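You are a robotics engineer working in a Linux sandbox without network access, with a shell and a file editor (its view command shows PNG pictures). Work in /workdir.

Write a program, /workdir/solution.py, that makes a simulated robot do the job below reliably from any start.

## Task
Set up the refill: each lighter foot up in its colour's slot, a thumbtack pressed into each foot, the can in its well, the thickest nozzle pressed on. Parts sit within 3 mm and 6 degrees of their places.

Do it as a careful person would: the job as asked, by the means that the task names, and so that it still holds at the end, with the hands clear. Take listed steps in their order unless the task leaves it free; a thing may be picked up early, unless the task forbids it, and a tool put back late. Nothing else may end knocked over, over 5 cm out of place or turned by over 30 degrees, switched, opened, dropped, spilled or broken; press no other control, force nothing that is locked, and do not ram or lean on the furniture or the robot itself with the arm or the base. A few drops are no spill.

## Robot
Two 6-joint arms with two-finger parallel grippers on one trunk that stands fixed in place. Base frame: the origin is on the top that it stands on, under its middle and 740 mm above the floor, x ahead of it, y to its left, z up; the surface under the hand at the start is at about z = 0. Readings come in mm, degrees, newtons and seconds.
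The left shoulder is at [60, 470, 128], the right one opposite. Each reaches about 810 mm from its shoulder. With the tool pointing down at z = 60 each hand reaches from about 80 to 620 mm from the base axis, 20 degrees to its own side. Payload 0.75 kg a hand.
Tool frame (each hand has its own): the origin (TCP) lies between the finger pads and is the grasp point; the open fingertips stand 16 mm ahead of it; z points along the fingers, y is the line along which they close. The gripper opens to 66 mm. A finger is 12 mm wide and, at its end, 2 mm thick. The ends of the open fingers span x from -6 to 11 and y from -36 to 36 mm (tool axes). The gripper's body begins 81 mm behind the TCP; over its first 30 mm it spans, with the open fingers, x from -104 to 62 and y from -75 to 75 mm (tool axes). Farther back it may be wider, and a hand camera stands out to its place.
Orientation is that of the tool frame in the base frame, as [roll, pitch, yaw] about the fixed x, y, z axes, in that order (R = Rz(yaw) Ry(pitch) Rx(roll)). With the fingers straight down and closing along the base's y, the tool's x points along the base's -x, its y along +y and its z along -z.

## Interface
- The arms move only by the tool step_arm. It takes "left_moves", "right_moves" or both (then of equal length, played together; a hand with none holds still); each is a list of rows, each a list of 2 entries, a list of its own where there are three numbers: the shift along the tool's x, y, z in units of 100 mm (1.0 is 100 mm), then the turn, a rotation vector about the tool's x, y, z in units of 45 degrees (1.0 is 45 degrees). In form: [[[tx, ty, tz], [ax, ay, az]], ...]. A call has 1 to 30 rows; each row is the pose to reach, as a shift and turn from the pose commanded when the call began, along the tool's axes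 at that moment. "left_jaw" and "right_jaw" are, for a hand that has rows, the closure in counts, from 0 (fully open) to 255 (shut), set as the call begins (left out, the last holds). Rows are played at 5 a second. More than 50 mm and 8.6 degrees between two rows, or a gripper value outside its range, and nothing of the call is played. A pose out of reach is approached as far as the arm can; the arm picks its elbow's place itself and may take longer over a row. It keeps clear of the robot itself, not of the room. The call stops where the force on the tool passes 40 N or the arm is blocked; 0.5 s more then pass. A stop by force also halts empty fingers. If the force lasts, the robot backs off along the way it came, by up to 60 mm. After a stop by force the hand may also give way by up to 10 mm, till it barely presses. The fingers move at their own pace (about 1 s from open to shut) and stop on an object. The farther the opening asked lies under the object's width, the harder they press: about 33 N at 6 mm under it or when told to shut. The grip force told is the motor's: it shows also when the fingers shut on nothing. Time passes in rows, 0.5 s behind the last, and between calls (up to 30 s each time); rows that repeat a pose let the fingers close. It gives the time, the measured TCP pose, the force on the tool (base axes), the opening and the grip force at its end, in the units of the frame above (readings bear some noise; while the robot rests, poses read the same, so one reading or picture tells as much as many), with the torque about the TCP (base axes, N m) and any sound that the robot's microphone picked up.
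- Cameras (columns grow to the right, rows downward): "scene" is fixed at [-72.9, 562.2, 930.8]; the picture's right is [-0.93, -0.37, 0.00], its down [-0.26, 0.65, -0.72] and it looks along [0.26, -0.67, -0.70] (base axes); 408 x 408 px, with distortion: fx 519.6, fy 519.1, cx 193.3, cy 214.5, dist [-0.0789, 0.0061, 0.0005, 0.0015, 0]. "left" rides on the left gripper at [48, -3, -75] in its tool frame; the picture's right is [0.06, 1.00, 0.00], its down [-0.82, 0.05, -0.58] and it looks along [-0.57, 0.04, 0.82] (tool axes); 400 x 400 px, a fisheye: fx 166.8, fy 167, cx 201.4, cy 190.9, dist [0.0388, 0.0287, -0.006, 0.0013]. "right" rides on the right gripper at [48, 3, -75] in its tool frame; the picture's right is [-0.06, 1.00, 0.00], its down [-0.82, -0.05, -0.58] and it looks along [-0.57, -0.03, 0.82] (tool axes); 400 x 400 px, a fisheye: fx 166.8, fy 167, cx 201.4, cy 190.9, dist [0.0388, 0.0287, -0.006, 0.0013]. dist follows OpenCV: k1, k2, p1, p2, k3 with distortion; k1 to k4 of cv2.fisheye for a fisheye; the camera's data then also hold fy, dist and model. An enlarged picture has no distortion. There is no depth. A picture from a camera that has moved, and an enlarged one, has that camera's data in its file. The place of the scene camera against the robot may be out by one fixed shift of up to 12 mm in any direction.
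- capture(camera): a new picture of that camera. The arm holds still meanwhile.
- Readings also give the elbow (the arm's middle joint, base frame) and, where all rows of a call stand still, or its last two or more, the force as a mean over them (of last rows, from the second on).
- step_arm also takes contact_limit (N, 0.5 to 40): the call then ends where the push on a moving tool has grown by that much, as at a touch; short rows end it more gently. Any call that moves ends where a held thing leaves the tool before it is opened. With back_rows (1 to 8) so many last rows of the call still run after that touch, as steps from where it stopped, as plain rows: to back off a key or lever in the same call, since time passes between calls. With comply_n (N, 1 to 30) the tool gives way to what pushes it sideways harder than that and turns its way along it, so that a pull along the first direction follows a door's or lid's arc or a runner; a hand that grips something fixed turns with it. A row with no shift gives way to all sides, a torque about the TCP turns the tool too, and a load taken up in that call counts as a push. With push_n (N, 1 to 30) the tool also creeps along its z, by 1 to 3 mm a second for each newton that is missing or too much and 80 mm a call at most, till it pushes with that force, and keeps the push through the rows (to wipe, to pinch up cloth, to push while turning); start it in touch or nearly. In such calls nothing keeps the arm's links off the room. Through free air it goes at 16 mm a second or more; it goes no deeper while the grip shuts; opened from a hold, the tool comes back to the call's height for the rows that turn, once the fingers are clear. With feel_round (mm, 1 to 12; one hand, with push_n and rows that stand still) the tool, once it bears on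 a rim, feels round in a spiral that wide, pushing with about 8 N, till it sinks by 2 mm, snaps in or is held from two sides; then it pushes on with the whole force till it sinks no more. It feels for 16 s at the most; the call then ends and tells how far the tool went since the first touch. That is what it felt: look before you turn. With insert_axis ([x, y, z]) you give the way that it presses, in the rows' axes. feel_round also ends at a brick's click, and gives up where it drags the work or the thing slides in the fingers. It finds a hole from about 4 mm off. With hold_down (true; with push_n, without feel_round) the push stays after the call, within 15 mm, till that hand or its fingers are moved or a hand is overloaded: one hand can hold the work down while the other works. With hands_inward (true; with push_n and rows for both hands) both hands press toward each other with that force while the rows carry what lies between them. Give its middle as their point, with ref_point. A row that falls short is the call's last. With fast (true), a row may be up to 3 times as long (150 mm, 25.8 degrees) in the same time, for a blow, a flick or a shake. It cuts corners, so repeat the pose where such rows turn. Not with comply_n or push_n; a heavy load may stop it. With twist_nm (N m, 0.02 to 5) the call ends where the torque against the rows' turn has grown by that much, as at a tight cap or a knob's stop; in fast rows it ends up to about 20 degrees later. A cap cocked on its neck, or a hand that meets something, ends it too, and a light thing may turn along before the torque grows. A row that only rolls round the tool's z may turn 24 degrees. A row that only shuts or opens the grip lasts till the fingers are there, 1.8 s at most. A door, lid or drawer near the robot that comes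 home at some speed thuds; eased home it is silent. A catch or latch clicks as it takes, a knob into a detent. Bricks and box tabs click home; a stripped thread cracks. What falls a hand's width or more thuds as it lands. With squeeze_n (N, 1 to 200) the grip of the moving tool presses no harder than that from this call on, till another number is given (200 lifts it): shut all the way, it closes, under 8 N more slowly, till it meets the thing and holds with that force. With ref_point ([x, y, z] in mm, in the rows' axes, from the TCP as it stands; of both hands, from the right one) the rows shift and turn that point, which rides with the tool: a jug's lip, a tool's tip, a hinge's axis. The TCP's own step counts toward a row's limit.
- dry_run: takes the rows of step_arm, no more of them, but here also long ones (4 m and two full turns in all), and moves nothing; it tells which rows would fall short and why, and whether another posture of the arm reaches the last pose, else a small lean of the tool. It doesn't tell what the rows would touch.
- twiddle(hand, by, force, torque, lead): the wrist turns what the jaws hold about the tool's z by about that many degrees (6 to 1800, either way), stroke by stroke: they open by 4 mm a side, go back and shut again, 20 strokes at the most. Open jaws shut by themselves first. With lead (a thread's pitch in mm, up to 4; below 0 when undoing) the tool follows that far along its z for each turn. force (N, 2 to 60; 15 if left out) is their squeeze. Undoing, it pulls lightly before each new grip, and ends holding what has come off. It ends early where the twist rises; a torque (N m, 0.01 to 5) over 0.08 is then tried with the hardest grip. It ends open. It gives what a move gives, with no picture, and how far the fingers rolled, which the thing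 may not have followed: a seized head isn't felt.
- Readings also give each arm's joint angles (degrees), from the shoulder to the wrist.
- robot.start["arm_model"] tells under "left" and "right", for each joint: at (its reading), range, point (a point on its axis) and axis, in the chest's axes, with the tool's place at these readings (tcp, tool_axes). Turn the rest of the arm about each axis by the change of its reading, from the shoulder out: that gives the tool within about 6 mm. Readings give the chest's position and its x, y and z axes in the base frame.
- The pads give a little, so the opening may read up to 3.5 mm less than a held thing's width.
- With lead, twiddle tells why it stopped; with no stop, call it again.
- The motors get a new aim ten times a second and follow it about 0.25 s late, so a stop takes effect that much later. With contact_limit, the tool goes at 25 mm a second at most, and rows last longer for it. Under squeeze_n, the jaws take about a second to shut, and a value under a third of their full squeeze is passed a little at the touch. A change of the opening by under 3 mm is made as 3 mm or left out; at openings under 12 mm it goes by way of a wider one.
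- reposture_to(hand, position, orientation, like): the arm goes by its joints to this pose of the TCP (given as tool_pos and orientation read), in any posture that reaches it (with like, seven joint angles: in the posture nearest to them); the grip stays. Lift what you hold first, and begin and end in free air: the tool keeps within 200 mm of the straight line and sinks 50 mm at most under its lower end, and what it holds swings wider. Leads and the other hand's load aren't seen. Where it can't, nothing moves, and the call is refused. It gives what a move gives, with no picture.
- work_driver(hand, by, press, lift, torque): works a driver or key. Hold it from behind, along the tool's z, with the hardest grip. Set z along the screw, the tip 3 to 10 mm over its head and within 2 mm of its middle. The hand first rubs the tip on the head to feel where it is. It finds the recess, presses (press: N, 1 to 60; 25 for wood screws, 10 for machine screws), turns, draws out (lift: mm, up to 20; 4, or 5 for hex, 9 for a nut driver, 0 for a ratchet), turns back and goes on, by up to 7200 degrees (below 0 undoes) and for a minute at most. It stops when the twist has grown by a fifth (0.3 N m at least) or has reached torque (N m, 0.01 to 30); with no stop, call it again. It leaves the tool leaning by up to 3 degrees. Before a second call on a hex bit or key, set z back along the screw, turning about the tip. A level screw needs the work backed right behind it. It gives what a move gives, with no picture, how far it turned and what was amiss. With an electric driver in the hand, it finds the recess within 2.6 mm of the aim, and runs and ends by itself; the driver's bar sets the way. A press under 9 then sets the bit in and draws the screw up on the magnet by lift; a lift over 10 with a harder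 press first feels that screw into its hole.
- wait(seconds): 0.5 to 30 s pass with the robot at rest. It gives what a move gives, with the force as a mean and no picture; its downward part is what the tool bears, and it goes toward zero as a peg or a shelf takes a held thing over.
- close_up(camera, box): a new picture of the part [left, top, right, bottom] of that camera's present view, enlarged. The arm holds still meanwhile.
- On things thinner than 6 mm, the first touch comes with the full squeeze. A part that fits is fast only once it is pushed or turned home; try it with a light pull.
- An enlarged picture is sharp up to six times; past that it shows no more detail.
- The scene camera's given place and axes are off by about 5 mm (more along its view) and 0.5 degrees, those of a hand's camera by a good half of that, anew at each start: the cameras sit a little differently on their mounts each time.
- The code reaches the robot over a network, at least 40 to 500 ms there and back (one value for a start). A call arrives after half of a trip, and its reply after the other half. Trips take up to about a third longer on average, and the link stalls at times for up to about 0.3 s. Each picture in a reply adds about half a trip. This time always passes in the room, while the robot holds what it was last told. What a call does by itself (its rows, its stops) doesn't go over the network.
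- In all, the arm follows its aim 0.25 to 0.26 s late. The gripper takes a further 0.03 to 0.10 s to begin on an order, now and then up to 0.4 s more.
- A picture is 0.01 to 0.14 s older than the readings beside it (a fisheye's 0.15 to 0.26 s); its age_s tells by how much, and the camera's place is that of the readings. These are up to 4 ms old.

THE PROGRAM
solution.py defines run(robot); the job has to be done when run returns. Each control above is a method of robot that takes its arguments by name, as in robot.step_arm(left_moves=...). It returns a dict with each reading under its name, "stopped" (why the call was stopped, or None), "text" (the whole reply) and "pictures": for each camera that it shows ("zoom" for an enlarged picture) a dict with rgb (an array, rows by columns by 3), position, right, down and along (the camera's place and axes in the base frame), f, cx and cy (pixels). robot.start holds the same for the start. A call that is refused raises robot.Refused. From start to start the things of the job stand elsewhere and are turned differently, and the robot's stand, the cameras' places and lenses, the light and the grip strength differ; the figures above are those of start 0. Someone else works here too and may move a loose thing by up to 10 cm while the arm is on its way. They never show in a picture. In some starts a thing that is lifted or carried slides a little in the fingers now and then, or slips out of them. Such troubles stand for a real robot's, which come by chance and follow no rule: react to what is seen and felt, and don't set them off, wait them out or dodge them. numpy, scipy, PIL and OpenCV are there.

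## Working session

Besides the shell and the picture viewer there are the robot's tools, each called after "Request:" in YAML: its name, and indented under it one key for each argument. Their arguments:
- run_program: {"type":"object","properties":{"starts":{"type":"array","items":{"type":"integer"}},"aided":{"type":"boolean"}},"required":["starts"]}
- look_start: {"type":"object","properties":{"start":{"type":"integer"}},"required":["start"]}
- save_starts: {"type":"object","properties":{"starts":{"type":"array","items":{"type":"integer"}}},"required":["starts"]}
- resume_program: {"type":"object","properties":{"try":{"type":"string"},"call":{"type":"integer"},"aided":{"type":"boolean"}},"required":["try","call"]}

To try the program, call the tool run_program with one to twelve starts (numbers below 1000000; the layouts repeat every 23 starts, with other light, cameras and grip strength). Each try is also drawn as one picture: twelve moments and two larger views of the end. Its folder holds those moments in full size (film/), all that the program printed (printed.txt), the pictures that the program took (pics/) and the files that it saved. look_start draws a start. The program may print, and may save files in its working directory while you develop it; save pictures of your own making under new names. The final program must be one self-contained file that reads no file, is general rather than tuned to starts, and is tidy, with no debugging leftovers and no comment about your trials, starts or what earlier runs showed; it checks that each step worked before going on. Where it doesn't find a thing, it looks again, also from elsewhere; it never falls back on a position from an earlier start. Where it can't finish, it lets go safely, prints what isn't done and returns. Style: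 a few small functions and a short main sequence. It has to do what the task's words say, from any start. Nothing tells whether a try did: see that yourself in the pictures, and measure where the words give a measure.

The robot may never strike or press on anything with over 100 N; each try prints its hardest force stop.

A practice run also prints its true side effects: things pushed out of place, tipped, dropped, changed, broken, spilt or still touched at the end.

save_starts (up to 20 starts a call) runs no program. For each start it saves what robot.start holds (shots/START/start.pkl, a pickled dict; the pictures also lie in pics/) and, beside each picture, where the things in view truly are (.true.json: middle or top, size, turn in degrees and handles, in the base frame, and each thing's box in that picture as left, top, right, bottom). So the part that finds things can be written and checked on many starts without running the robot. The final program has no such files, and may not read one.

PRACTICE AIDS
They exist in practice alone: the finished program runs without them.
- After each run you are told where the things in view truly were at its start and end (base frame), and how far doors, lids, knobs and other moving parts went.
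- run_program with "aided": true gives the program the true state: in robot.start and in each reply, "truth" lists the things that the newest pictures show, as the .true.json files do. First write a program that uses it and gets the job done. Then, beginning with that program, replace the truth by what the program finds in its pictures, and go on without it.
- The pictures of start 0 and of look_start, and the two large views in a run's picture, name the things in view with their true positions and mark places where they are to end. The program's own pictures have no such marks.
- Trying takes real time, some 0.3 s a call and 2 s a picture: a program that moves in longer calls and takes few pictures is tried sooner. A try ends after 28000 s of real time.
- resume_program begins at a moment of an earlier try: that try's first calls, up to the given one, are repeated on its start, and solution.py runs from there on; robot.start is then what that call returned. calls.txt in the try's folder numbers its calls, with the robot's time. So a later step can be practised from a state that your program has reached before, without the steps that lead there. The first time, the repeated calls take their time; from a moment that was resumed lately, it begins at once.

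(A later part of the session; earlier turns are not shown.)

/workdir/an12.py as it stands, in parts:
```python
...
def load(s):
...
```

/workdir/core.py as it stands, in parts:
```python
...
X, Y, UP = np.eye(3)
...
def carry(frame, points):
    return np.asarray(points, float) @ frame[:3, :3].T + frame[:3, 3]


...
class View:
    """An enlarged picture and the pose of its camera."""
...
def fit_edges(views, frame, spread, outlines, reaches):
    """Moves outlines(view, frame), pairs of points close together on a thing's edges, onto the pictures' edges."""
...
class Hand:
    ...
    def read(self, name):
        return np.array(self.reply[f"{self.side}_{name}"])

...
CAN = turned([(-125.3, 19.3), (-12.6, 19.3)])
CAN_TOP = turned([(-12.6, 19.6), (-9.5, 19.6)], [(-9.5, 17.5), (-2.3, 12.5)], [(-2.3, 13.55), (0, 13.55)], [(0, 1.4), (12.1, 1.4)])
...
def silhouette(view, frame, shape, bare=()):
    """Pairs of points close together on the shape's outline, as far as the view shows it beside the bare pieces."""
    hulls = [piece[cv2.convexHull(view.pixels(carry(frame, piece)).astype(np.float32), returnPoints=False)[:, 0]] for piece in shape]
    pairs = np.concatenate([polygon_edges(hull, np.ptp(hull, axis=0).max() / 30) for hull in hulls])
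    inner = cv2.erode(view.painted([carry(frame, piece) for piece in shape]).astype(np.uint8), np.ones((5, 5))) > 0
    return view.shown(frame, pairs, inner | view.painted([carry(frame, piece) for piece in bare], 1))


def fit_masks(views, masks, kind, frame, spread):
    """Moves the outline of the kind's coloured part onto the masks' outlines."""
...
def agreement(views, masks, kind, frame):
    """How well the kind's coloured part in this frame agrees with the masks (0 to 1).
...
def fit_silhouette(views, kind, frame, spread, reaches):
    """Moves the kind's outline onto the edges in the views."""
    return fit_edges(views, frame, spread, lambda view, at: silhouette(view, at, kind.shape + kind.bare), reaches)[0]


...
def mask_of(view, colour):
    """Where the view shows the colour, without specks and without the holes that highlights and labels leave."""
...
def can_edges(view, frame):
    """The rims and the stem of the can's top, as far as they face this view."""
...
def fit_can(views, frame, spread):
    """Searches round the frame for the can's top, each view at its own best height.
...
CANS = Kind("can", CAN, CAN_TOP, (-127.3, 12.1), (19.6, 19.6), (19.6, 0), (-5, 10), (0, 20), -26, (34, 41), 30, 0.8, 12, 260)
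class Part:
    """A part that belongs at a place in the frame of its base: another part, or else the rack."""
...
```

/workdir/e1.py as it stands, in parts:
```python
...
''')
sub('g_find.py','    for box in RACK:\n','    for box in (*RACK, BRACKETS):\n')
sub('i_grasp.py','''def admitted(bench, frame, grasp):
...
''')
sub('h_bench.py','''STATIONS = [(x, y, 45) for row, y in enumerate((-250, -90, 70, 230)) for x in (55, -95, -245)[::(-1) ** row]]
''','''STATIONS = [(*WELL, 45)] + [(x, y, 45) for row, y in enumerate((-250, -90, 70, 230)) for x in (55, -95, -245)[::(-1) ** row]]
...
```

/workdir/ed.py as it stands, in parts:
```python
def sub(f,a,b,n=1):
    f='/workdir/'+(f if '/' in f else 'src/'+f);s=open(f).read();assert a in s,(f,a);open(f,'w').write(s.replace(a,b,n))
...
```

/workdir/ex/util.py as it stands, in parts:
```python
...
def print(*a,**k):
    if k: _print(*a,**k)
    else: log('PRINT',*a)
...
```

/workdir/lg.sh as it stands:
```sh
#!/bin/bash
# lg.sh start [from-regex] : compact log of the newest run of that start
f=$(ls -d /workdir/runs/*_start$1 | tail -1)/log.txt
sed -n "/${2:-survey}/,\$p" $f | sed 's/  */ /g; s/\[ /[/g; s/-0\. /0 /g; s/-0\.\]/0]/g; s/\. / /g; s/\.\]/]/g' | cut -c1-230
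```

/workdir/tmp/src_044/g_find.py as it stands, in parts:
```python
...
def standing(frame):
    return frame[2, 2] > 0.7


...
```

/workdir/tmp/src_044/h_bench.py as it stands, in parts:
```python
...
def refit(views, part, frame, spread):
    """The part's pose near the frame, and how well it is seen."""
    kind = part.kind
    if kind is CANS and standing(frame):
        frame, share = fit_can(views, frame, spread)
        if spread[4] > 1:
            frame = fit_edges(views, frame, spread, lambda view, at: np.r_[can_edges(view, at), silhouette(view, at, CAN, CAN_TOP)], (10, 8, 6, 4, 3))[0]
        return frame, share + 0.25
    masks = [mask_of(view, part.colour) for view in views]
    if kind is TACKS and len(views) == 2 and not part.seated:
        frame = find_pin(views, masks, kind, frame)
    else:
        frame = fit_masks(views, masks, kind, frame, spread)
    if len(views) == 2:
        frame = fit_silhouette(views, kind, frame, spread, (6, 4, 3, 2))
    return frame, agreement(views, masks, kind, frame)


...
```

```bash
cd /workdir && cat sh.py; cat ex/util.py | head -150
```

```text
# sh.py rundir a-b c d ... -> tmp/a.png
import sys,glob,os
from off import *
def rundir(s): return sorted(glob.glob(f'runs/*_start{s}'))[-1] if '/' not in s else s
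if __name__=='__main__':
    S=pickle.load(open(rundir(sys.argv[1])+'/shots.pkl','rb'));I=[]
    for a in sys.argv[2:]:
        p=a.split('-');I+=range(int(p[0]),int(p[-1])+1)
    ims=[cv2.imdecode(S[i],1) for i in I if i<len(S)];n=len(ims)
    cols=4 if n<=12 else 6 if n<=24 else 8
    save('tmp/a.png',tile(ims,min(cols,n),{4:360,6:250,8:190}[cols]))


# ---- dev harness
import pickle,time,sys,os,traceback
np.set_printoptions(precision=1,suppress=True,linewidth=200)
LOG=open('log.txt','w');SHOTS=[];B=[None];DEPTH=[0];VIEWS=[]
def save(name,im): cv2.imwrite(name+'.png',np.ascontiguousarray(im[:,:,::-1]))
def dump(name,obj): pickle.dump(obj,open(name+'.pkl','wb'))
def now(): return max(h.reply['time_s'] for h in (B[0].right,B[0].left))
NCALL=[0];CAP=[5000]
def log(*a): print('%4.0f #%d'%(now(),NCALL[0]),' '*DEPTH[0],*a,file=LOG,flush=True)
_print=print
def print(*a,**k):
    if k: _print(*a,**k)
    else: log('PRINT',*a)
def fr(F): return 'None' if F is None else '%s %s'%(F[:3,3],'tilt%s yaw%.0f'%(np.degrees(np.arcsin(F[:2,2].clip(-1,1))),bearing(F[:3,0])) if standing(F) else 'down%.0f'%bearing(-F[:3,2]))
def tl(T): return '%s head%.0f lean%.0f roll%s'%(T[:3,3].round(),bearing(T[:3,2]-1e-3*T[:3,0]),np.degrees(np.arccos(np.clip(-T[2,2],-1,1))),'0' if T[2,0]<0 else '180')
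def txt(x):
    if isinstance(x,Part): return x.name.replace('green thumbtack on the','tack').replace(' on the blue can','')
    if isinstance(x,Hand): return x.side
    if isinstance(x,Grasp): return '<%s open%.0f>'%(x.hand.side,x.opening)
    if isinstance(x,np.ndarray): return fr(x) if x.shape==(4,4) else str(x)
    if isinstance(x,tuple): return ' '.join(map(txt,x))
    if isinstance(x,float): return '%.2f'%x
    if isinstance(x,np.bool_): return str(x)
    return str(x) if isinstance(x,(int,str,bool)) or x is None else ''
def trace(name,after=None):
    f=globals()[name]
    def g(*a,**k):
        log(name,*[t for t in map(txt,a) if t]);DEPTH[0]+=1;t=time.process_time()
        try:
            r=f(*a,**k)
            if r is not None or after: log('=',txt(r),after(r,*a) if after else '')
            return r
        except Trouble as e:
            if not hasattr(e,'seen'): e.seen=1;log('!!',e)
            raise
        finally: DEPTH[0]-=1
    globals()[name]=g
def note(tag,v,pts=()):
    im=np.clip(v.rgb*(170./np.mean(v.grey)),0,255).astype(np.uint8).copy()
    cv2.drawContours(im,cv2.findContours(v.hidden().astype(np.uint8),0,1)[0],-1,(0,120,255),1)
    for p in (v.pixels(pts) if len(pts) else ()): cv2.circle(im,tuple((p.clip(-999,999)*16).astype(int)),14,(255,0,255),-1,16,4)
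    if v.camera[2,1]>0: im=im[::-1,::-1].copy()
    cv2.putText(im,'%d %s'%(len(SHOTS),tag),(4,22),0,.75,(0,0,0),5);cv2.putText(im,'%d %s'%(len(SHOTS),tag),(4,22),0,.75,(255,255,0),2)
    SHOTS.append(im)
_refit=refit
def refit(views,part,frame,spread):
    D=[dict(v.__dict__) for v in views];F,sc=_refit(views,part,frame,spread)
    log('refit@%d'%len(SHOTS),part.kind.name[:7],fr(F),'%.2f'%sc,'moved',gap(frame,F)[:3],'dz%.1f'%(views[-1].camera[2,3]-D[-1]['camera'][2,3]))
    VIEWS.append((len(SHOTS),D,part.kind.name,part.colour,frame,spread,F,sc))
    for v in views:
        pts=np.r_[can_edges(v,F),silhouette(v,F,CAN,CAN_TOP)][:,0] if part.kind is CANS and standing(frame) else silhouette(v,F,part.kind.shape+part.kind.bare)[:,0]
        note('%s %.2f'%(part.kind.name[:7],sc),v,carry(F,pts))
    return F,sc
_sight=Bench.sightings
def sightings(self,part,views):
    R=_sight(self,part,views)
    if len(views)==1:
        v=views[0];log('spot@%d'%len(SHOTS),[fr(F)+' %.2f'%s for F,s in R[:3]]);VIEWS.append((len(SHOTS),[dict(v.__dict__)],part.kind.name,part.colour))
        note('spot %.2f'%(R[0][1] if R else 0),v,carry(R[0][0],silhouette(v,R[0][0],part.kind.shape+part.kind.bare)[:,0]) if R else ())
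    elif part.kind is NOZZLES:
        VIEWS.append((-len(SHOTS)-1,[dict(v.__dict__) for v in views],'survey'))
    return R
Bench.sightings=sightings
_adm=Hand.admits
def admits(self,goal):
    r=_adm(self,goal);NCALL[0]+=1
    if not r and NCALL[0]<1500: log('refused',self.side,tl(goal))
    return r
Hand.admits=admits
_call=Hand.call
def call(self,control,**k):
    r=_call(self,control,**k);NCALL[0]+=1
    if r['time_s']>CAP[0]: raise RuntimeError('cap')
    if r.get('stopped') or r.get('heard'): log('**',self.side,(r.get('stopped') or '').replace('the commanded pose is now the measured one',''),r.get('heard'),self.where()[:3,3],self.read('contact_force'))
    return r
Hand.call=call
_look=Hand.look
def look(self,*a): NCALL[0]+=1;return _look(self,*a)
Hand.look=look
_ci=Hand.close_in
def close_in(self,goal,tolerance,tip=(0,0,0),tries=6):
    n=NCALL[0];_ci(self,goal,tolerance,tip,tries);log('close_in',NCALL[0]-n,carry(goal,tip)-carry(self.where(),tip),gap(self.where(),goal)[3:])
Hand.close_in=close_in
_push=Hand.push
def push(hand,tool,force,*a):
    o=[];p=hand.play
    def play(*a,**k):
        r=p(*a,**k);g=gap(tool,hand.where());o.append('%.1f:%.0f'%(g[2],hand.read('contact_force')[2])+('(%.1f,%.1f)'%tuple(g[:2]) if len(o)<3 else ''));return r
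    hand.play=play
    try: r=_push(hand,tool,force,*a)
    finally: del hand.play
    log('push',' '.join(o if len(o)<14 else o[:6]+['..']+o[-6:]),'lat',gap(tool,hand.where())[:2],'F',hand.read('contact_force'),'w',hand.read('width'));return r
Hand.push=push
_grip=Hand.grip
def grip(hand,gently):
    o=[];p=hand.play
    def play(*a,**k):
        r=p(*a,**k);o.append('%.1f/%.0fN/%.0f'%(hand.read('width'),hand.read('gripper_force'),hand.read('contact_force')[2]));return r
    hand.play=play
    try: _grip(hand,gently)
    finally: del hand.play
    log('grip',*o)
Hand.grip=grip
_feel=Hand.feel_in
def feel_in(hand,tool,force):
    r=_feel(hand,tool,force);log('feel',gap(tool,hand.where()),hand.read('contact_force'));return r
Hand.feel_in=feel_in
for n in 'fish','entered','install','clear_away','insert','settle','inspect','spare_place','withdraw','make_way','easiest_grasp': trace(n)
trace('survey',lambda r,b,*a:'\n'+'\n'.join('       %s: %s'%(p.name,' | '.join(fr(h) for h in p.hints[:3])) for p in b.parts if not p.seated))
trace('pick',lambda r,b,p,g:'%s w%.1f'%(tl(p.frame@inverse(g.held)),g.hand.read('width')))
_init=Bench.__init__
def binit(b,r): _init(b,r);B[0]=b
Bench.__init__=binit
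_learn=learn_arm
def learn_arm(h):
    key='_'.join(str(x) for x in h.robot.start['pictures']['right']['position']);f=f'/workdir/cache/{h.side}_{key}.pkl'
    if os.path.exists(f): h.faults,h.base=pickle.load(open(f,'rb'));h.grey=table_grey(View(h.robot.start['pictures'][h.side],np.eye(4)))
    else: _learn(h);pickle.dump((h.faults,h.base),open(f,'wb'));log('learnt',h.side,h.faults,h.base[:3,3])
_sr=sight_rack
def sight_rack(v,g):
    r=_sr(v,g);log('rack',None if r is None else gap(np.eye(4),r[0]));return r
def wrap(f):
    def run(robot):
        t=time.time()
        try: f(robot)
        except Exception: traceback.print_exc(file=LOG);_print(traceback.format_exc()[-300:])
        finally:
            log('end real %.0f cpu %.0f'%(time.time()-t,time.process_time()));LOG.flush();dump('shots',[cv2.imencode('.jpg',s,[1,92])[1] for s in SHOTS]);dump('views',VIEWS)
    return run
```

```bash
cd /workdir && rm -f tmp/a.png && python sh.py 62 101-102 106-107 && cp tmp/a.png tmp/a62.png && python sh.py 63 98-99 103-104 && python -c "
import cv2,numpy as np
a=cv2.imread('tmp/a62.png');b=cv2.imread('tmp/a.png');cv2.imwrite('tmp/b.png',np.vstack([a,b]))"
```

```text
(no output)
```

View /workdir/tmp/b.png

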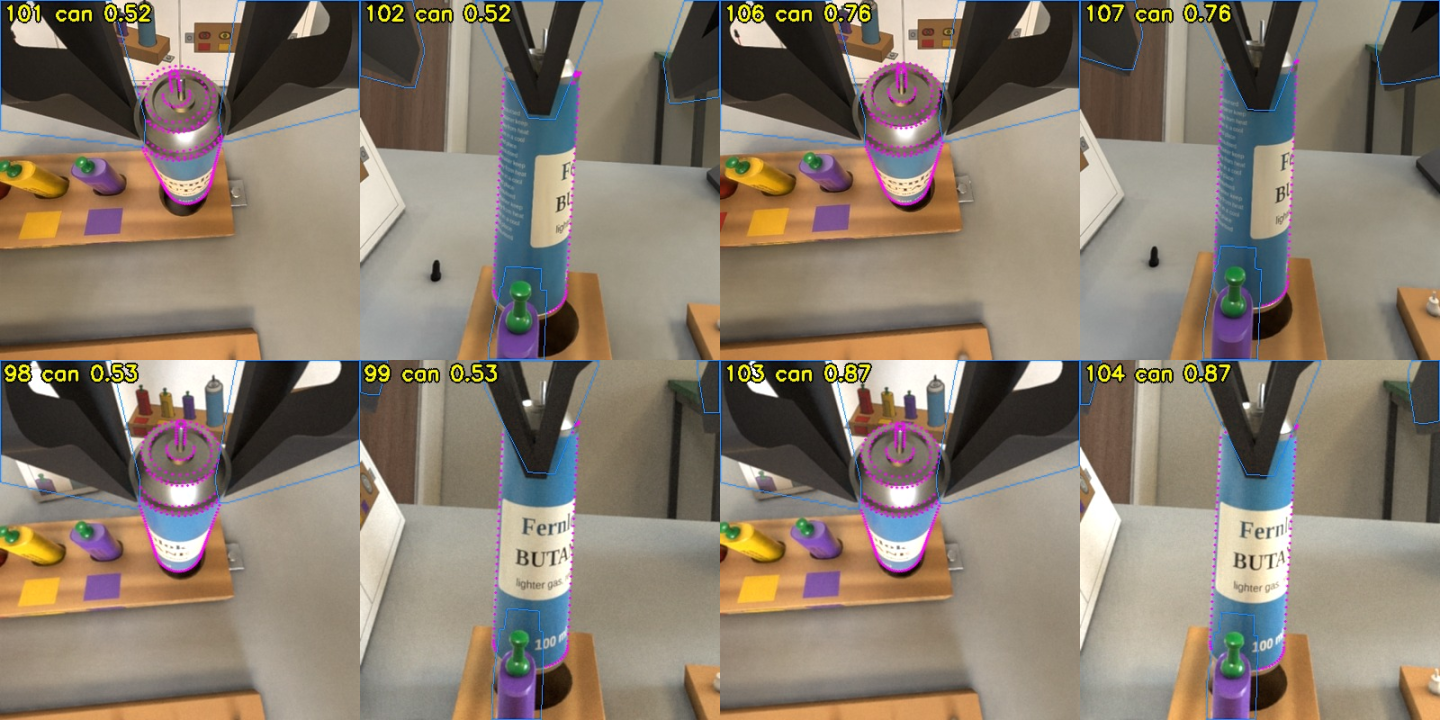

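```bash
cd /workdir && cat off.py && cat > an25.py <<'E'
import sys,glob,copy
from off import *
def mk(D):
    out=[]
    for d in D:
        v=View.__new__(View);v.__dict__=dict(d);out.append(v)
    return out
part=Part(CANS,'blue',(0,0,0))
for f in sorted(glob.glob('runs/04[0-4]_*/views.pkl')):
    for V in pickle.load(open(f,'rb')):
        if len(V)==8 and V[2]=='can' and len(V[1])==2 and V[5][4]>1:
            n,D,_,_,frame,spread,F,sc=V
            vs=mk(D);G,share=fit_can(vs,frame,spread)
            H,_,sh2=fit_edges(vs,G,spread,lambda view, at: np.r_[can_edges(view, at), silhouette(view, at, CAN, CAN_TOP)],(10,8,6,4,3))
            masks=[mask_of(v,'blue') for v in vs]
            ag=agreement(vs,masks,CANS,H)
            ws=mk(D);M=fit_masks(ws,masks,CANS,frame,spread);M=fit_silhouette(ws,CANS,M,spread,(6,4,3,2));ag2=agreement(ws,masks,CANS,M)
            end=lambda A:carry(A,-127.3*UP)
            print(f[5:16],n,'%.2f %.2f ag %.2f'%(share+.25,sh2+.25,ag),'| generic ag %.2f'%ag2,'foot diff',(end(M)-end(H)).round(1),'tilt',np.degrees(M[:2,2]-H[:2,2]).round(1),'dz %.1f %.1f'%(vs[1].camera[2,3]-D[1]['camera'][2,3],ws[1].camera[2,3]-D[1]['camera'][2,3]),'z %.1f %.1f'%(H[2,3]-frame[2,3],M[2,3]-frame[2,3]))
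E
timeout 550 python an25.py
```

```text
import pickle,numpy as np,cv2,sys,glob
from core import *
np.set_printoptions(precision=2,suppress=True,linewidth=200)
def mkview(d):
    v=View.__new__(View);v.__dict__.update(d);return v
def save(f,im): cv2.imwrite(f,np.ascontiguousarray(np.clip(im,0,255).astype(np.uint8)[:,:,::-1]))
def ortho(v,x0,x1,y0,y1,z,s):
    xs=x1-(np.arange(int((x1-x0)*s))+.5)/s;ys=y1-(np.arange(int((y1-y0)*s))+.5)/s
    Xx,Yy=np.meshgrid(xs,ys,indexing='ij');P=np.stack([Xx,Yy,np.full(Xx.shape,z)],-1)
    uv=v.pixels(P).astype(np.float32)
    return cv2.remap(v.rgb,uv[...,0],uv[...,1],cv2.INTER_CUBIC),v.holds(P)
def grid(im,x1,y1,s,step=10):
    im=np.clip(im,0,255).astype(np.uint8).copy();o=im.copy()
    for i in range(0,im.shape[0],int(step*s)): cv2.line(o,(0,i),(im.shape[1],i),(0,255,255),1);cv2.putText(im,str(int(x1-i/s)),(0,i),0,.35,(255,255,255),1)
    for j in range(0,im.shape[1],int(step*s)): cv2.line(o,(j,0),(j,im.shape[0]),(0,255,255),1);cv2.putText(im,str(int(y1-j/s)),(j,10+10*(j//int(step*s)%2)),0,.35,(255,255,255),1)
    return cv2.addWeighted(im,.8,o,.2,0)
def tile(ims,cols,size=400):
    ims=[cv2.resize(np.clip(i,0,255).astype(np.uint8),(size,size),interpolation=cv2.INTER_CUBIC if i.shape[0]<size else cv2.INTER_AREA) for i in ims]
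    while len(ims)%cols: ims.append(ims[0]*0)
    return np.vstack([np.hstack(ims[i:i+cols]) for i in range(0,len(ims),cols)])
def drawn(v,shape,frame,covers=(),gain=1.3):
    im=np.clip(v.rgb*gain,0,255).astype(np.uint8).copy()
    h=painted(v,covers,3)
    cv2.drawContours(im,cv2.findContours(h.astype(np.uint8),0,1)[0],-1,(0,120,255),1)
    for p in v.pixels(carry(frame,rim_points(v,shape,frame,h))): cv2.circle(im,tuple((p*16).astype(int)),12,(255,0,255),-1,16,4)
    return im
040_start23 94 0.46 0.49 ag 0.74 | generic ag 0.86 foot diff [ 2.9  0.2 -7.9] tilt [-3.6  0.1] dz 0.9 1.5 z 7.3 -0.4
040_start23 102 0.85 0.88 ag 0.90 | generic ag 0.93 foot diff [-0.2  0.1  1.2] tilt [-0.1 -0.1] dz 8.5 -0.3 z -1.4 -0.2
040_start23 104 0.76 0.90 ag 0.94 | generic ag 0.94 foot diff [ 0.   0.1 -2.2] tilt [-0.4 -0.1] dz -3.0 -2.3 z 4.3 2.0
040_start23 106 0.88 0.95 ag 0.93 | generic ag 0.93 foot diff [-0.1  0.   0.7] tilt [-0. -0.] dz -2.1 -1.6 z -1.7 -1.1
040_start24 96 0.88 0.98 ag 0.94 | generic ag 0.94 foot diff [ 0.2 -0.  -0.1] tilt [-0.2  0. ] dz 0.9 -1.0 z 0.6 0.5
040_start24 98 0.91 0.98 ag 0.95 | generic ag 0.95 foot diff [ 0.2  0.  -0.1] tilt [-0.2 -0. ] dz -0.5 -0.6 z 0.7 0.6
040_start25 92 0.79 0.93 ag 0.93 | generic ag 0.93 foot diff [0.  0.  0.3] tilt [-0.1  0. ] dz -3.4 -2.1 z -0.3 -0.1
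040_start25 94 0.90 0.98 ag 0.91 | generic ag 0.91 foot diff [-0.   0.   0.6] tilt [-0.1  0. ] dz -2.6 -1.0 z -1.0 -0.4
040_start26 120 0.71 0.92 ag 0.90 | generic ag 0.90 foot diff [-0.  -0.1  0.2] tilt [0. 0.] dz -0.3 -0.1 z -0.5 -0.3
040_start26 122 0.88 0.93 ag 0.86 | generic ag 0.86 foot diff [-0.1  0.   0. ] tilt [ 0.1 -0. ] dz 1.3 0.2 z 0.2 0.2
040_start27 135 0.82 0.86 ag 0.96 | generic ag 0.96 foot diff [-0.  -0.   0.1] tilt [0. 0.] dz -0.9 0.2 z -0.2 -0.1
040_start27 137 0.75 0.87 ag 0.95 | generic ag 0.95 foot diff [-0.1  0.1  0.2] tilt [ 0.1 -0.1] dz 0.0 0.2 z -0.7 -0.5
040_start28 106 0.79 0.94 ag 0.84 | generic ag 0.84 foot diff [-0.1 -0.   0.2] tilt [0. 0.] dz 0.9 1.0 z -0.7 -0.6
040_start28 108 0.77 0.93 ag 0.84 | generic ag 0.84 foot diff [-0.   0.   0.1] tilt [-0. -0.] dz -0.5 -0.4 z 0.6 0.7
040_start30 94 0.67 0.88 ag 0.97 | generic ag 0.97 foot diff [0.1 0.  0.3] tilt [-0.1 -0.1] dz -2.1 -0.8 z 0.4 0.6
040_start30 96 0.67 0.91 ag 0.98 | generic ag 0.97 foot diff [ 0.  -0.   0.3] tilt [-0.1  0. ] dz -2.2 -0.6 z -1.2 -0.9
040_start31 97 0.84 0.88 ag 0.92 | generic ag 0.93 foot diff [0.1 0.  0.1] tilt [-0.1 -0. ] dz -1.0 -1.0 z 1.5 1.6
040_start31 99 0.86 0.90 ag 0.94 | generic ag 0.94 foot diff [ 0.  -0.   0.1] tilt [-0.1  0. ] dz -1.4 0.0 z -0.8 -0.7
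040_start32 112 0.66 0.87 ag 0.94 | generic ag 0.94 foot diff [-0.1  0.   0.2] tilt [-0. -0.] dz 0.9 0.4 z 0.6 0.7
040_start32 114 0.73 0.87 ag 0.93 | generic ag 0.93 foot diff [-0.   0.   0.1] tilt [-0. -0.] dz -0.3 -0.3 z 0.2 0.3
040_start33 98 0.88 0.93 ag 0.93 | generic ag 0.93 foot diff [0.1 0.  0. ] tilt [-0.1  0. ] dz 0.2 0.2 z 1.1 1.1
040_start33 100 0.86 0.92 ag 0.89 | generic ag 0.89 foot diff [0.2 0.  0.1] tilt [-0.1  0. ] dz 2.5 1.4 z 0.8 0.9
040_start39 101 0.70 0.85 ag 0.93 | generic ag 0.93 foot diff [ 0.3 -0.   0. ] tilt [-0.3  0. ] dz -3.3 -2.1 z -1.4 -1.4
040_start39 103 0.67 0.89 ag 0.92 | generic ag 0.92 foot diff [ 0.3 -0.   0.2] tilt [-0.3  0. ] dz -3.7 -3.4 z -1.7 -1.5
040_start42 112 0.90 0.93 ag 0.93 | generic ag 0.93 foot diff [0.1 0.  0. ] tilt [-0.1 -0. ] dz -0.8 -0.8 z 1.5 1.5
040_start42 114 0.82 0.93 ag 0.93 | generic ag 0.93 foot diff [ 0.1 -0.   0.1] tilt [-0.1  0. ] dz -1.3 0.0 z -0.6 -0.5
044_start27 110 0.66 0.83 ag 0.94 | generic ag 0.94 foot diff [-0.1  0.   0.2] tilt [ 0. -0.] dz 0.1 -0.5 z -0.3 -0.1
044_start27 112 0.68 0.87 ag 0.94 | generic ag 0.94 foot diff [0.  0.1 0.1] tilt [-0.  -0.1] dz -1.1 0.0 z 0.1 0.2
044_start29 96 0.94 0.89 ag 0.94 | generic ag 0.94 foot diff [-0.   0.1  0.1] tilt [-0. -0.] dz 0.7 -0.8 z 1.1 1.2
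044_start29 98 0.75 0.90 ag 0.93 | generic ag 0.93 foot diff [ 0.  -0.   0.1] tilt [-0. -0.] dz -0.8 -0.6 z 0.7 0.8
044_start29 100 0.90 0.92 ag 0.94 | generic ag 0.94 foot diff [0.  0.  0.1] tilt [-0. -0.] dz -0.5 -0.5 z -0.2 -0.2
044_start55 104 0.71 0.90 ag 0.93 | generic ag 0.93 foot diff [0.1 0.  0. ] tilt [-0.1 -0. ] dz 0.3 0.4 z 1.5 1.5
044_start55 106 0.85 0.90 ag 0.93 | generic ag 0.93 foot diff [0.1 0.  0.1] tilt [-0.1 -0. ] dz 0.7 0.6 z 0.4 0.5
044_start57 98 0.63 0.84 ag 0.85 | generic ag 0.85 foot diff [-0.1  0.   0.2] tilt [-0. -0.] dz -2.9 -1.7 z -0.1 0.1
044_start57 100 0.77 0.85 ag 0.84 | generic ag 0.84 foot diff [-0.1  0.   0.4] tilt [-0.1 -0. ] dz -2.0 -0.7 z -1.0 -0.6
044_start58 117 0.71 0.89 ag 0.92 | generic ag 0.92 foot diff [ 0.2 -0.1  0.2] tilt [-0.3  0.1] dz -2.9 -2.6 z -1.6 -1.4
044_start58 119 0.78 0.91 ag 0.89 | generic ag 0.89 foot diff [ 0.2 -0.   0. ] tilt [-0.2  0. ] dz -3.2 -3.1 z -1.3 -1.3
044_start59 111 0.90 0.92 ag 0.85 | generic ag 0.86 foot diff [ 0.1 -0.   0.1] tilt [-0.  0.] dz 1.2 -0.6 z 0.2 0.3
044_start59 113 0.77 0.93 ag 0.85 | generic ag 0.85 foot diff [ 0.1 -0.   0.1] tilt [-0.1  0. ] dz -0.3 -0.1 z -1.5 -1.3
044_start59 115 0.75 0.89 ag 0.85 | generic ag 0.85 foot diff [0.1 0.  0.2] tilt [-0.1 -0. ] dz -1.9 -0.9 z -0.5 -0.4
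044_start6/ 106 0.70 0.86 ag 0.88 | generic ag 0.88 foot diff [0.1 0.2 0.2] tilt [-0.1 -0.1] dz -1.3 -1.0 z 1.4 1.6
044_start6/ 108 0.82 0.91 ag 0.85 | generic ag 0.85 foot diff [0.1 0.2 0.1] tilt [-0.2 -0.1] dz -1.3 -1.3 z -1.1 -1.0
044_start60 98 0.87 0.93 ag 0.96 | generic ag 0.97 foot diff [ 0.2 -0.   0.2] tilt [-0.2  0. ] dz -2.1 -1.8 z -0.7 -0.5
044_start60 100 0.82 0.92 ag 0.93 | generic ag 0.93 foot diff [ 0.1 -0.   0.1] tilt [-0.2  0. ] dz -0.0 0.1 z -0.6 -0.5
044_start61 98 0.72 0.92 ag 0.93 | generic ag 0.93 foot diff [0.  0.  0.1] tilt [-0.  0.] dz -1.4 -1.5 z -0.3 -0.2
044_start61 100 0.89 0.95 ag 0.92 | generic ag 0.93 foot diff [-0.   0.   0.1] tilt [-0. -0.] dz 6.5 -0.0 z -0.6 -0.5
044_start61 102 0.75 0.92 ag 0.92 | generic ag 0.92 foot diff [-0.  -0.   0.1] tilt [-0.  0.] dz -2.5 -2.1 z 3.0 3.2
044_start61 104 0.90 0.96 ag 0.91 | generic ag 0.93 foot diff [0.  0.  0.1] tilt [-0.1 -0. ] dz 5.0 -0.9 z -1.7 -1.5
044_start62 101 0.52 0.64 ag 0.90 | generic ag 0.89 foot diff [-0.1  0.6 -1.9] tilt [ 0.  -1.1] dz -0.4 -1.8 z -4.1 -5.9
044_start62 106 0.76 0.85 ag 0.86 | generic ag 0.87 foot diff [ 0.2 -0.   0.2] tilt [-0.2  0. ] dz -3.0 -2.6 z -2.5 -2.3
044_start62 108 0.86 0.91 ag 0.85 | generic ag 0.85 foot diff [0.3 0.  0.2] tilt [-0.2 -0. ] dz -2.9 -2.7 z -1.6 -1.5
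044_start63 98 0.53 0.87 ag 0.94 | generic ag 0.94 foot diff [0.2 0.  0.3] tilt [-0.3  0. ] dz -4.5 -1.2 z -3.0 -2.7
044_start63 103 0.87 0.87 ag 0.94 | generic ag 0.94 foot diff [0.  0.  0.3] tilt [-0.1 -0. ] dz -3.3 -2.1 z -2.9 -2.7
044_start63 105 0.83 0.91 ag 0.93 | generic ag 0.93 foot diff [-0.1  0.   0.2] tilt [ 0.  -0.1] dz -1.3 -2.9 z -2.2 -2.0
044_start65 107 0.97 0.99 ag 0.95 | generic ag 0.95 foot diff [0.1 0.  0. ] tilt [-0.2 -0. ] dz -1.0 -1.0 z 0.9 0.9
044_start65 109 0.91 0.96 ag 0.94 | generic ag 0.94 foot diff [ 0.2  0.  -0. ] tilt [-0.2  0. ] dz -1.5 -1.4 z -1.1 -1.1
```

```bash
cd /workdir && python - <<'E'
from ed import *
sub('g_find.py','''    if kind is CANS and standing(frame):
        frame, share = fit_can(views, frame, spread)
        if spread[4] > 1:
            frame = fit_edges(views, frame, spread, lambda view, at: np.r_[can_edges(view, at), silhouette(view, at, CAN, CAN_TOP)], (10, 8, 6, 4, 3))[0]
        return frame, share + 0.25
''','''    if kind is CANS and standing(frame) and spread[4] < 1:
        frame, share = fit_can(views, frame, spread)
        return frame, share + 0.25
''') if 'def refit' in open('src/g_find.py').read() else sub('h_bench.py','''    if kind is CANS and standing(frame):
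        frame, share = fit_can(views, frame, spread)
        if spread[4] > 1:
            frame = fit_edges(views, frame, spread, lambda view, at: np.r_[can_edges(view, at), silhouette(view, at, CAN, CAN_TOP)], (10, 8, 6, 4, 3))[0]
        return frame, share + 0.25
''','''    if kind is CANS and standing(frame) and spread[4] < 1:
        frame, share = fit_can(views, frame, spread)
        return frame, share + 0.25
''')
E
./lg.sh 27 | awk '$1>=640 && $1<=1010'
```

```text
 649 #355 refit@25 lighter [11.5 44.9 132 ] tilt[0.7 -1.2] yaw0 0.90 moved [3.9 0.1 -1.1] dz-0.6
 660 #358 close_in 3 [-0.8 -0.2 -0.5] [-0.1 0.4 0.1]
 660 #360 refit@27 lighter [6 39.8 120.2] tilt[-0.1 -0.2] yaw-0 0.91 moved [-0.2 -0.3 -0.2] dz-0.2
 666 #364 push 28.8:5(-0.3,0.4) 22.9:3(0.1,0.7) 21.0:8(0.4,0.2) 20.8:11 lat [1 0.6] F [-0.8 0.5 10.9] w 23.8
 678 #365 ** right stopped in row 5 (right hand): it sank and bears again, or is held from two sides; None [-2.7 39.4 93.8] [0.4 0.8 -0.6]
 678 #365 feel [1.6 -0.6 14 1.4 -1.3 2.2] [0.4 0.8 -0.6]
 678 #365 entered yellow lighter 14.03
 678 #365 = True 
 681 #367 inspect yellow lighter
 695 #377 refit@29 lighter [5.7 41 99 ] tilt[-0.1 0 ] yaw-2 0.84 moved [-0.3 1 -2 ] dz0.5
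 695 #377 = False 
 695 #377 settle yellow lighter
 732 #388 close_in 4 [-0.1 0.3 0.1] [0.3 0.2 0 ]
 734 #389 grip 0.0/26N/2
 737 #391 push 9.6:3(-0.0,0.3) 9.2:11(0.5,0.6) lat [0.5 0.6] F [1.1 -0.2 11.1] w 0.0
 743 #395 inspect yellow lighter
 765 #406 refit@31 lighter [5.9 41.2 97.6] tilt[0 0] yaw-2 0.85 moved [0.2 0.3 -1.2] dz0.5
 765 #406 = False 
 765 #406 settle yellow lighter
 797 #416 close_in 3 [0.1 0.5 0.3] [-0.1 0 0 ]
 800 #417 grip 0.0/26N/6
 802 #419 push 9.0:6(0.4,-0.6) 9.3:12(0.8,-0.2) lat [0.8 -0.2] F [1.1 0.1 11.8] w 0.0
 808 #423 inspect yellow lighter
 831 #434 refit@33 lighter [6.1 41.4 96.6] tilt[-0.1 0 ] yaw-2 0.87 moved [0.2 0.2 -0.7] dz0.9
 831 #434 = False 
 831 #434 settle yellow lighter
 868 #445 close_in 4 [-0.1 -0.2 0.3] [0.4 0.3 0.2]
 870 #446 grip 0.0/26N/5
 872 #448 push 9.2:8(1.0,1.6) 9.1:13(1.7,1.3) lat [1.7 1.3] F [4.9 5.1 13.2] w 0.0
 881 #454 inspect yellow lighter
 904 #465 refit@35 lighter [5.9 41.3 94.8] tilt[0 0] yaw-2 0.89 moved [-0.2 -0.1 -1.4] dz2.3
 904 #465 = False 
 904 #465 !! the yellow lighter doesn't sit right
 904 #465 PRINT Trouble: the yellow lighter doesn't sit right.
 907 #467 install yellow lighter
 907 #467 make_way blue can
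 907 #467 inspect yellow lighter
 915 #475 refit@37 lighter [5.7 41.1 91.1] tilt[-0.1 0 ] yaw2 0.91 moved [-0.2 -0.2 -2.6] dz3.7
 915 #475 = True 
 915 #475 settle yellow lighter
 962 #488 close_in 6 [0.5 0.1 0.4] [-0.2 0 -0.1]
 964 #489 grip 13.6/34N/4
 968 #492 push 1.3:7(0.3,-0.2) 1.3:8(0.3,-0.2) 1.2:12(0.2,0.7) lat [0.2 0.7] F [0.1 0.2 11.6] w 13.6
 973 #496 inspect yellow lighter
 996 #507 refit@39 lighter [5.4 41 89.8] tilt[0 0] yaw2 0.93 moved [-0.4 -0.1 0.6] dz2.1
 996 #507 = True 
1000 #509 install red lighter
1000 #509 make_way blue can
```

```bash
cd /workdir && ./lg.sh 58 | awk '$1>=1120 && $1<=1520'; echo ----; ./lg.sh 59 | awk '$1>=880 && $1<=1010'
```

```text
1132 #576 refit@44 lighter [5.2 90 89 ] tilt[0 0] yaw3 0.94 moved [-0.3 0.1 1.4] dz2.4
1132 #576 = True 
1135 #578 install tack purple lighter
1135 #578 make_way blue can
1151 #585 spot@46 ['[-230.3 0.9 4.4] down150 0.91']
1151 #585 clear_away tack purple lighter
1157 #587 easiest_grasp tack purple lighter
1157 #588 = <right open24> 3.78 
1157 #588 pick tack purple lighter <right open24>
1170 #593 refit@47 thumbta [-230.3 0.9 4.4] down150 0.00 moved [0 0 0] dz0.0
1170 #593 spot@48 []
1170 #593 !! the green thumbtack on the purple lighter isn't as it was
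1170 #593 PRINT Trouble: the green thumbtack on the purple lighter isn't as it was.
1173 #595 install tack purple lighter
1173 #595 make_way blue can
1185 #601 spot@49 []
1185 #601 survey 0 0 0 0
1311 #668 spot@50 ['[-123.5 -277.6 127.3] tilt[0 0] yaw0 0.92']
1316 #672 refit@51 can [-119.3 -279.4 127.3] tilt[0 0] yaw0 0.88 moved [4.1 -1.8 0 ] dz0.0
1316 #672 = None 
1334 #678 spot@52 ['[-130.5 212.4 4.5] down-33 0.95']
1344 #681 clear_away tack purple lighter
1344 #681 easiest_grasp tack purple lighter
1344 #682 = <right open29> 2.97 
1344 #682 pick tack purple lighter <right open29>
1354 #686 refit@53 thumbta [-128.8 213.4 4.4] down-33 0.93 moved [1.6 1.1 0 ] dz0.0
1354 #686 spot@54 ['[-128.8 213.4 4.4] down-33 0.93']
1354 #686 !! the green thumbtack on the purple lighter isn't as it was
1354 #686 PRINT Trouble: the green thumbtack on the purple lighter isn't as it was.
1357 #688 install tack purple lighter
1357 #688 make_way blue can
1375 #695 spot@55 ['[-130.7 212.5 4.4] down-33 0.93']
1385 #698 clear_away tack purple lighter
1385 #698 easiest_grasp tack purple lighter
1385 #699 = <right open24> 3.10 
1385 #699 pick tack purple lighter <right open24>
1398 #704 refit@56 thumbta [-130.2 214.3 4.5] down-32 0.96 moved [0.5 1.9 0 ] dz0.0
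1398 #704 spot@57 ['[-130.2 214.3 4.5] down-32 0.96']
1398 #704 !! the green thumbtack on the purple lighter isn't as it was
1398 #704 PRINT Trouble: the green thumbtack on the purple lighter isn't as it was.
1402 #706 install tack purple lighter
1402 #706 make_way blue can
1421 #713 spot@58 ['[-130.3 212.6 4.4] down-33 0.93']
1431 #716 clear_away tack purple lighter
1431 #716 easiest_grasp tack purple lighter
1431 #717 = <right open29> 2.82 
1431 #717 pick tack purple lighter <right open29>
1444 #722 refit@59 thumbta [-129.6 213.8 4.5] down-33 0.96 moved [0.6 1.2 0 ] dz0.0
1444 #722 spot@60 ['[-129.6 213.8 4.5] down-33 0.96']
1455 #726 close_in 1 [-0.3 0.7 0.1] [0.2 -0.3 0.2]
1459 #730 push 3.2:3(0.3,-0.7) 0.2:1(-1.3,-0.9) 0.2:5(-1.2,-0.8) 0.2:8 lat [-1.1 -0.5] F [-1.5 -7.2 7.8] w 29.1
1463 #732 grip 8.0/24N/5
1464 #733 = None [-133 215 19] head132 lean23 roll0 w8.0
1464 #733 spare_place tack purple lighter <right open29>
1464 #735 = [-178.6 121.4 4.5] down45 
1483 #746 push 10.2:3(0.4,0.7) 6.8:3(0.4,1.0) 5.3:2(0.5,0.9) 2.5:2 2.2:2 0.1:3 -0.2:6 lat [0.1 -1 ] F [-1.3 -4.1 5.8] w 8.0
1495 #754 spot@61 ['[-177 119.5 4.4] down32 0.94']
1495 #754 clear_away tack purple lighter
1511 #758 easiest_grasp tack purple lighter
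1511 #759 = <right open24> 3.78 
1511 #759 pick tack purple lighter <right open24>
1519 #763 refit@62 thumbta [-177.2 119.9 4.4] down32 0.95 moved [-0.1 0.4 0 ] dz0.0
1519 #763 spot@63 ['[-177.2 119.9 4.4] down32 0.95']
----
 917 #552 push 11.9:3(1.7,-3.1) 11.6:3(1.6,-3.0) 11.2:3(1.7,-3.0) 11.1:3 11.1:2 11.0:1 . 7.0:2 6.9:3 6.8:2 6.8:2 6.7:2 6.7:2 lat [1 -1.4] F [-0.4 -1.4 1.6] w 40.0
 922 #553 close_in 1 [-0.5 0.8 0 ] [-0.3 0.1 -0.3]
 953 #585 push 3.3:3(1.0,-0.7) 3.2:2(0.9,-0.7) 3.1:3(0.8,-0.6) 2.7:3 2.7:3 2.6:2 . -1.6:3 -3.4:3 -3.5:2 -3.5:3 -3.6:2 -5.0:3 lat [0.9 0.1] F [-0.8 -0.4 2.9] w 40.0
 955 #586 grip 0.0/25N/9
 957 #587 !! the yellow lighter isn't in the hand
 957 #587 PRINT Trouble: the yellow lighter isn't in the hand.
 962 #591 install yellow lighter
 962 #591 make_way blue can
 970 #596 spot@28 ['[-56.2 -280.3 6.9] down92 0.98']
 970 #597 pick yellow lighter <right open40>
 974 #601 refit@29 lighter [-56.5 -279.7 6.9] down91 0.97 moved [-0.3 0.6 0 ] dz0.0
 974 #601 spot@30 ['[-56.5 -279.7 6.9] down91 0.97']
 984 #605 close_in 1 [0.2 0.3 0.6] [0.3 -0.2 -0.2]
 988 #609 push 2.4:3(-0.4,-0.5) 0.9:2(-0.1,-0.5) 0.1:3(0.0,-0.5) -0.1:12 lat [0.1 -0.6] F [-2.5 -2.4 11.8] w 40.0
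 992 #612 grip 24.1/33N/2
 994 #613 = None [-57 -270 15] head91 lean30 roll180 w24.1
 994 #613 insert yellow lighter
```

```bash
cd /workdir && ./lg.sh 59 | awk '$1>=760 && $1<=925'; rm -f tmp/a.png; python sh.py 27 29-32 35-38
```

```text
 762 #426 grip 23.7/33N/2
 764 #427 = None [-134 -183 16] head-95 lean8 roll180 w23.7
 764 #427 spare_place yellow lighter <right open40>
 764 #429 = [-60 -280.5 6.9] down90 
 776 #440 push 8.0:6(0.7,0.6) 6.0:7(0.5,0.6) 4.1:6(0.2,0.4) 2.4:8 1.1:7 -0.1:6 -0.7:12 lat [-0.2 -0.2] F [-0.4 2.3 11.9] w 23.7
 788 #450 spot@25 ['[-58.9 -280.5 6.9] down91 0.98']
 788 #451 pick yellow lighter <right open40>
 801 #456 refit@26 lighter [-59.3 -280.3 6.9] down91 0.98 moved [-0.4 0.2 0 ] dz0.0
 801 #456 spot@27 ['[-59.3 -280.3 6.9] down91 0.98']
 818 #466 close_in 7 [-1.8 6.4 -11.6] [0.9 0.2 0.4]
 858 #506 push 16.6:-1(1.8,-6.4) 16.6:1(1.7,-6.3) 16.5:1(1.7,-6.3) 16.5:0 16.5:1 16.5:0 . 11.0:2 11.0:1 11.0:2 10.9:2 10.9:1 10.9:2 lat [1.8 -2.6] F [-1 -0.2 1.7] w 40.0
 878 #512 close_in 6 [-1.8 3.2 -7 ] [0.4 0.2 0.4]
 917 #552 push 11.9:3(1.7,-3.1) 11.6:3(1.6,-3.0) 11.2:3(1.7,-3.0) 11.1:3 11.1:2 11.0:1 . 7.0:2 6.9:3 6.8:2 6.8:2 6.7:2 6.7:2 lat [1 -1.4] F [-0.4 -1.4 1.6] w 40.0
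 922 #553 close_in 1 [-0.5 0.8 0 ] [-0.3 0.1 -0.3]
```

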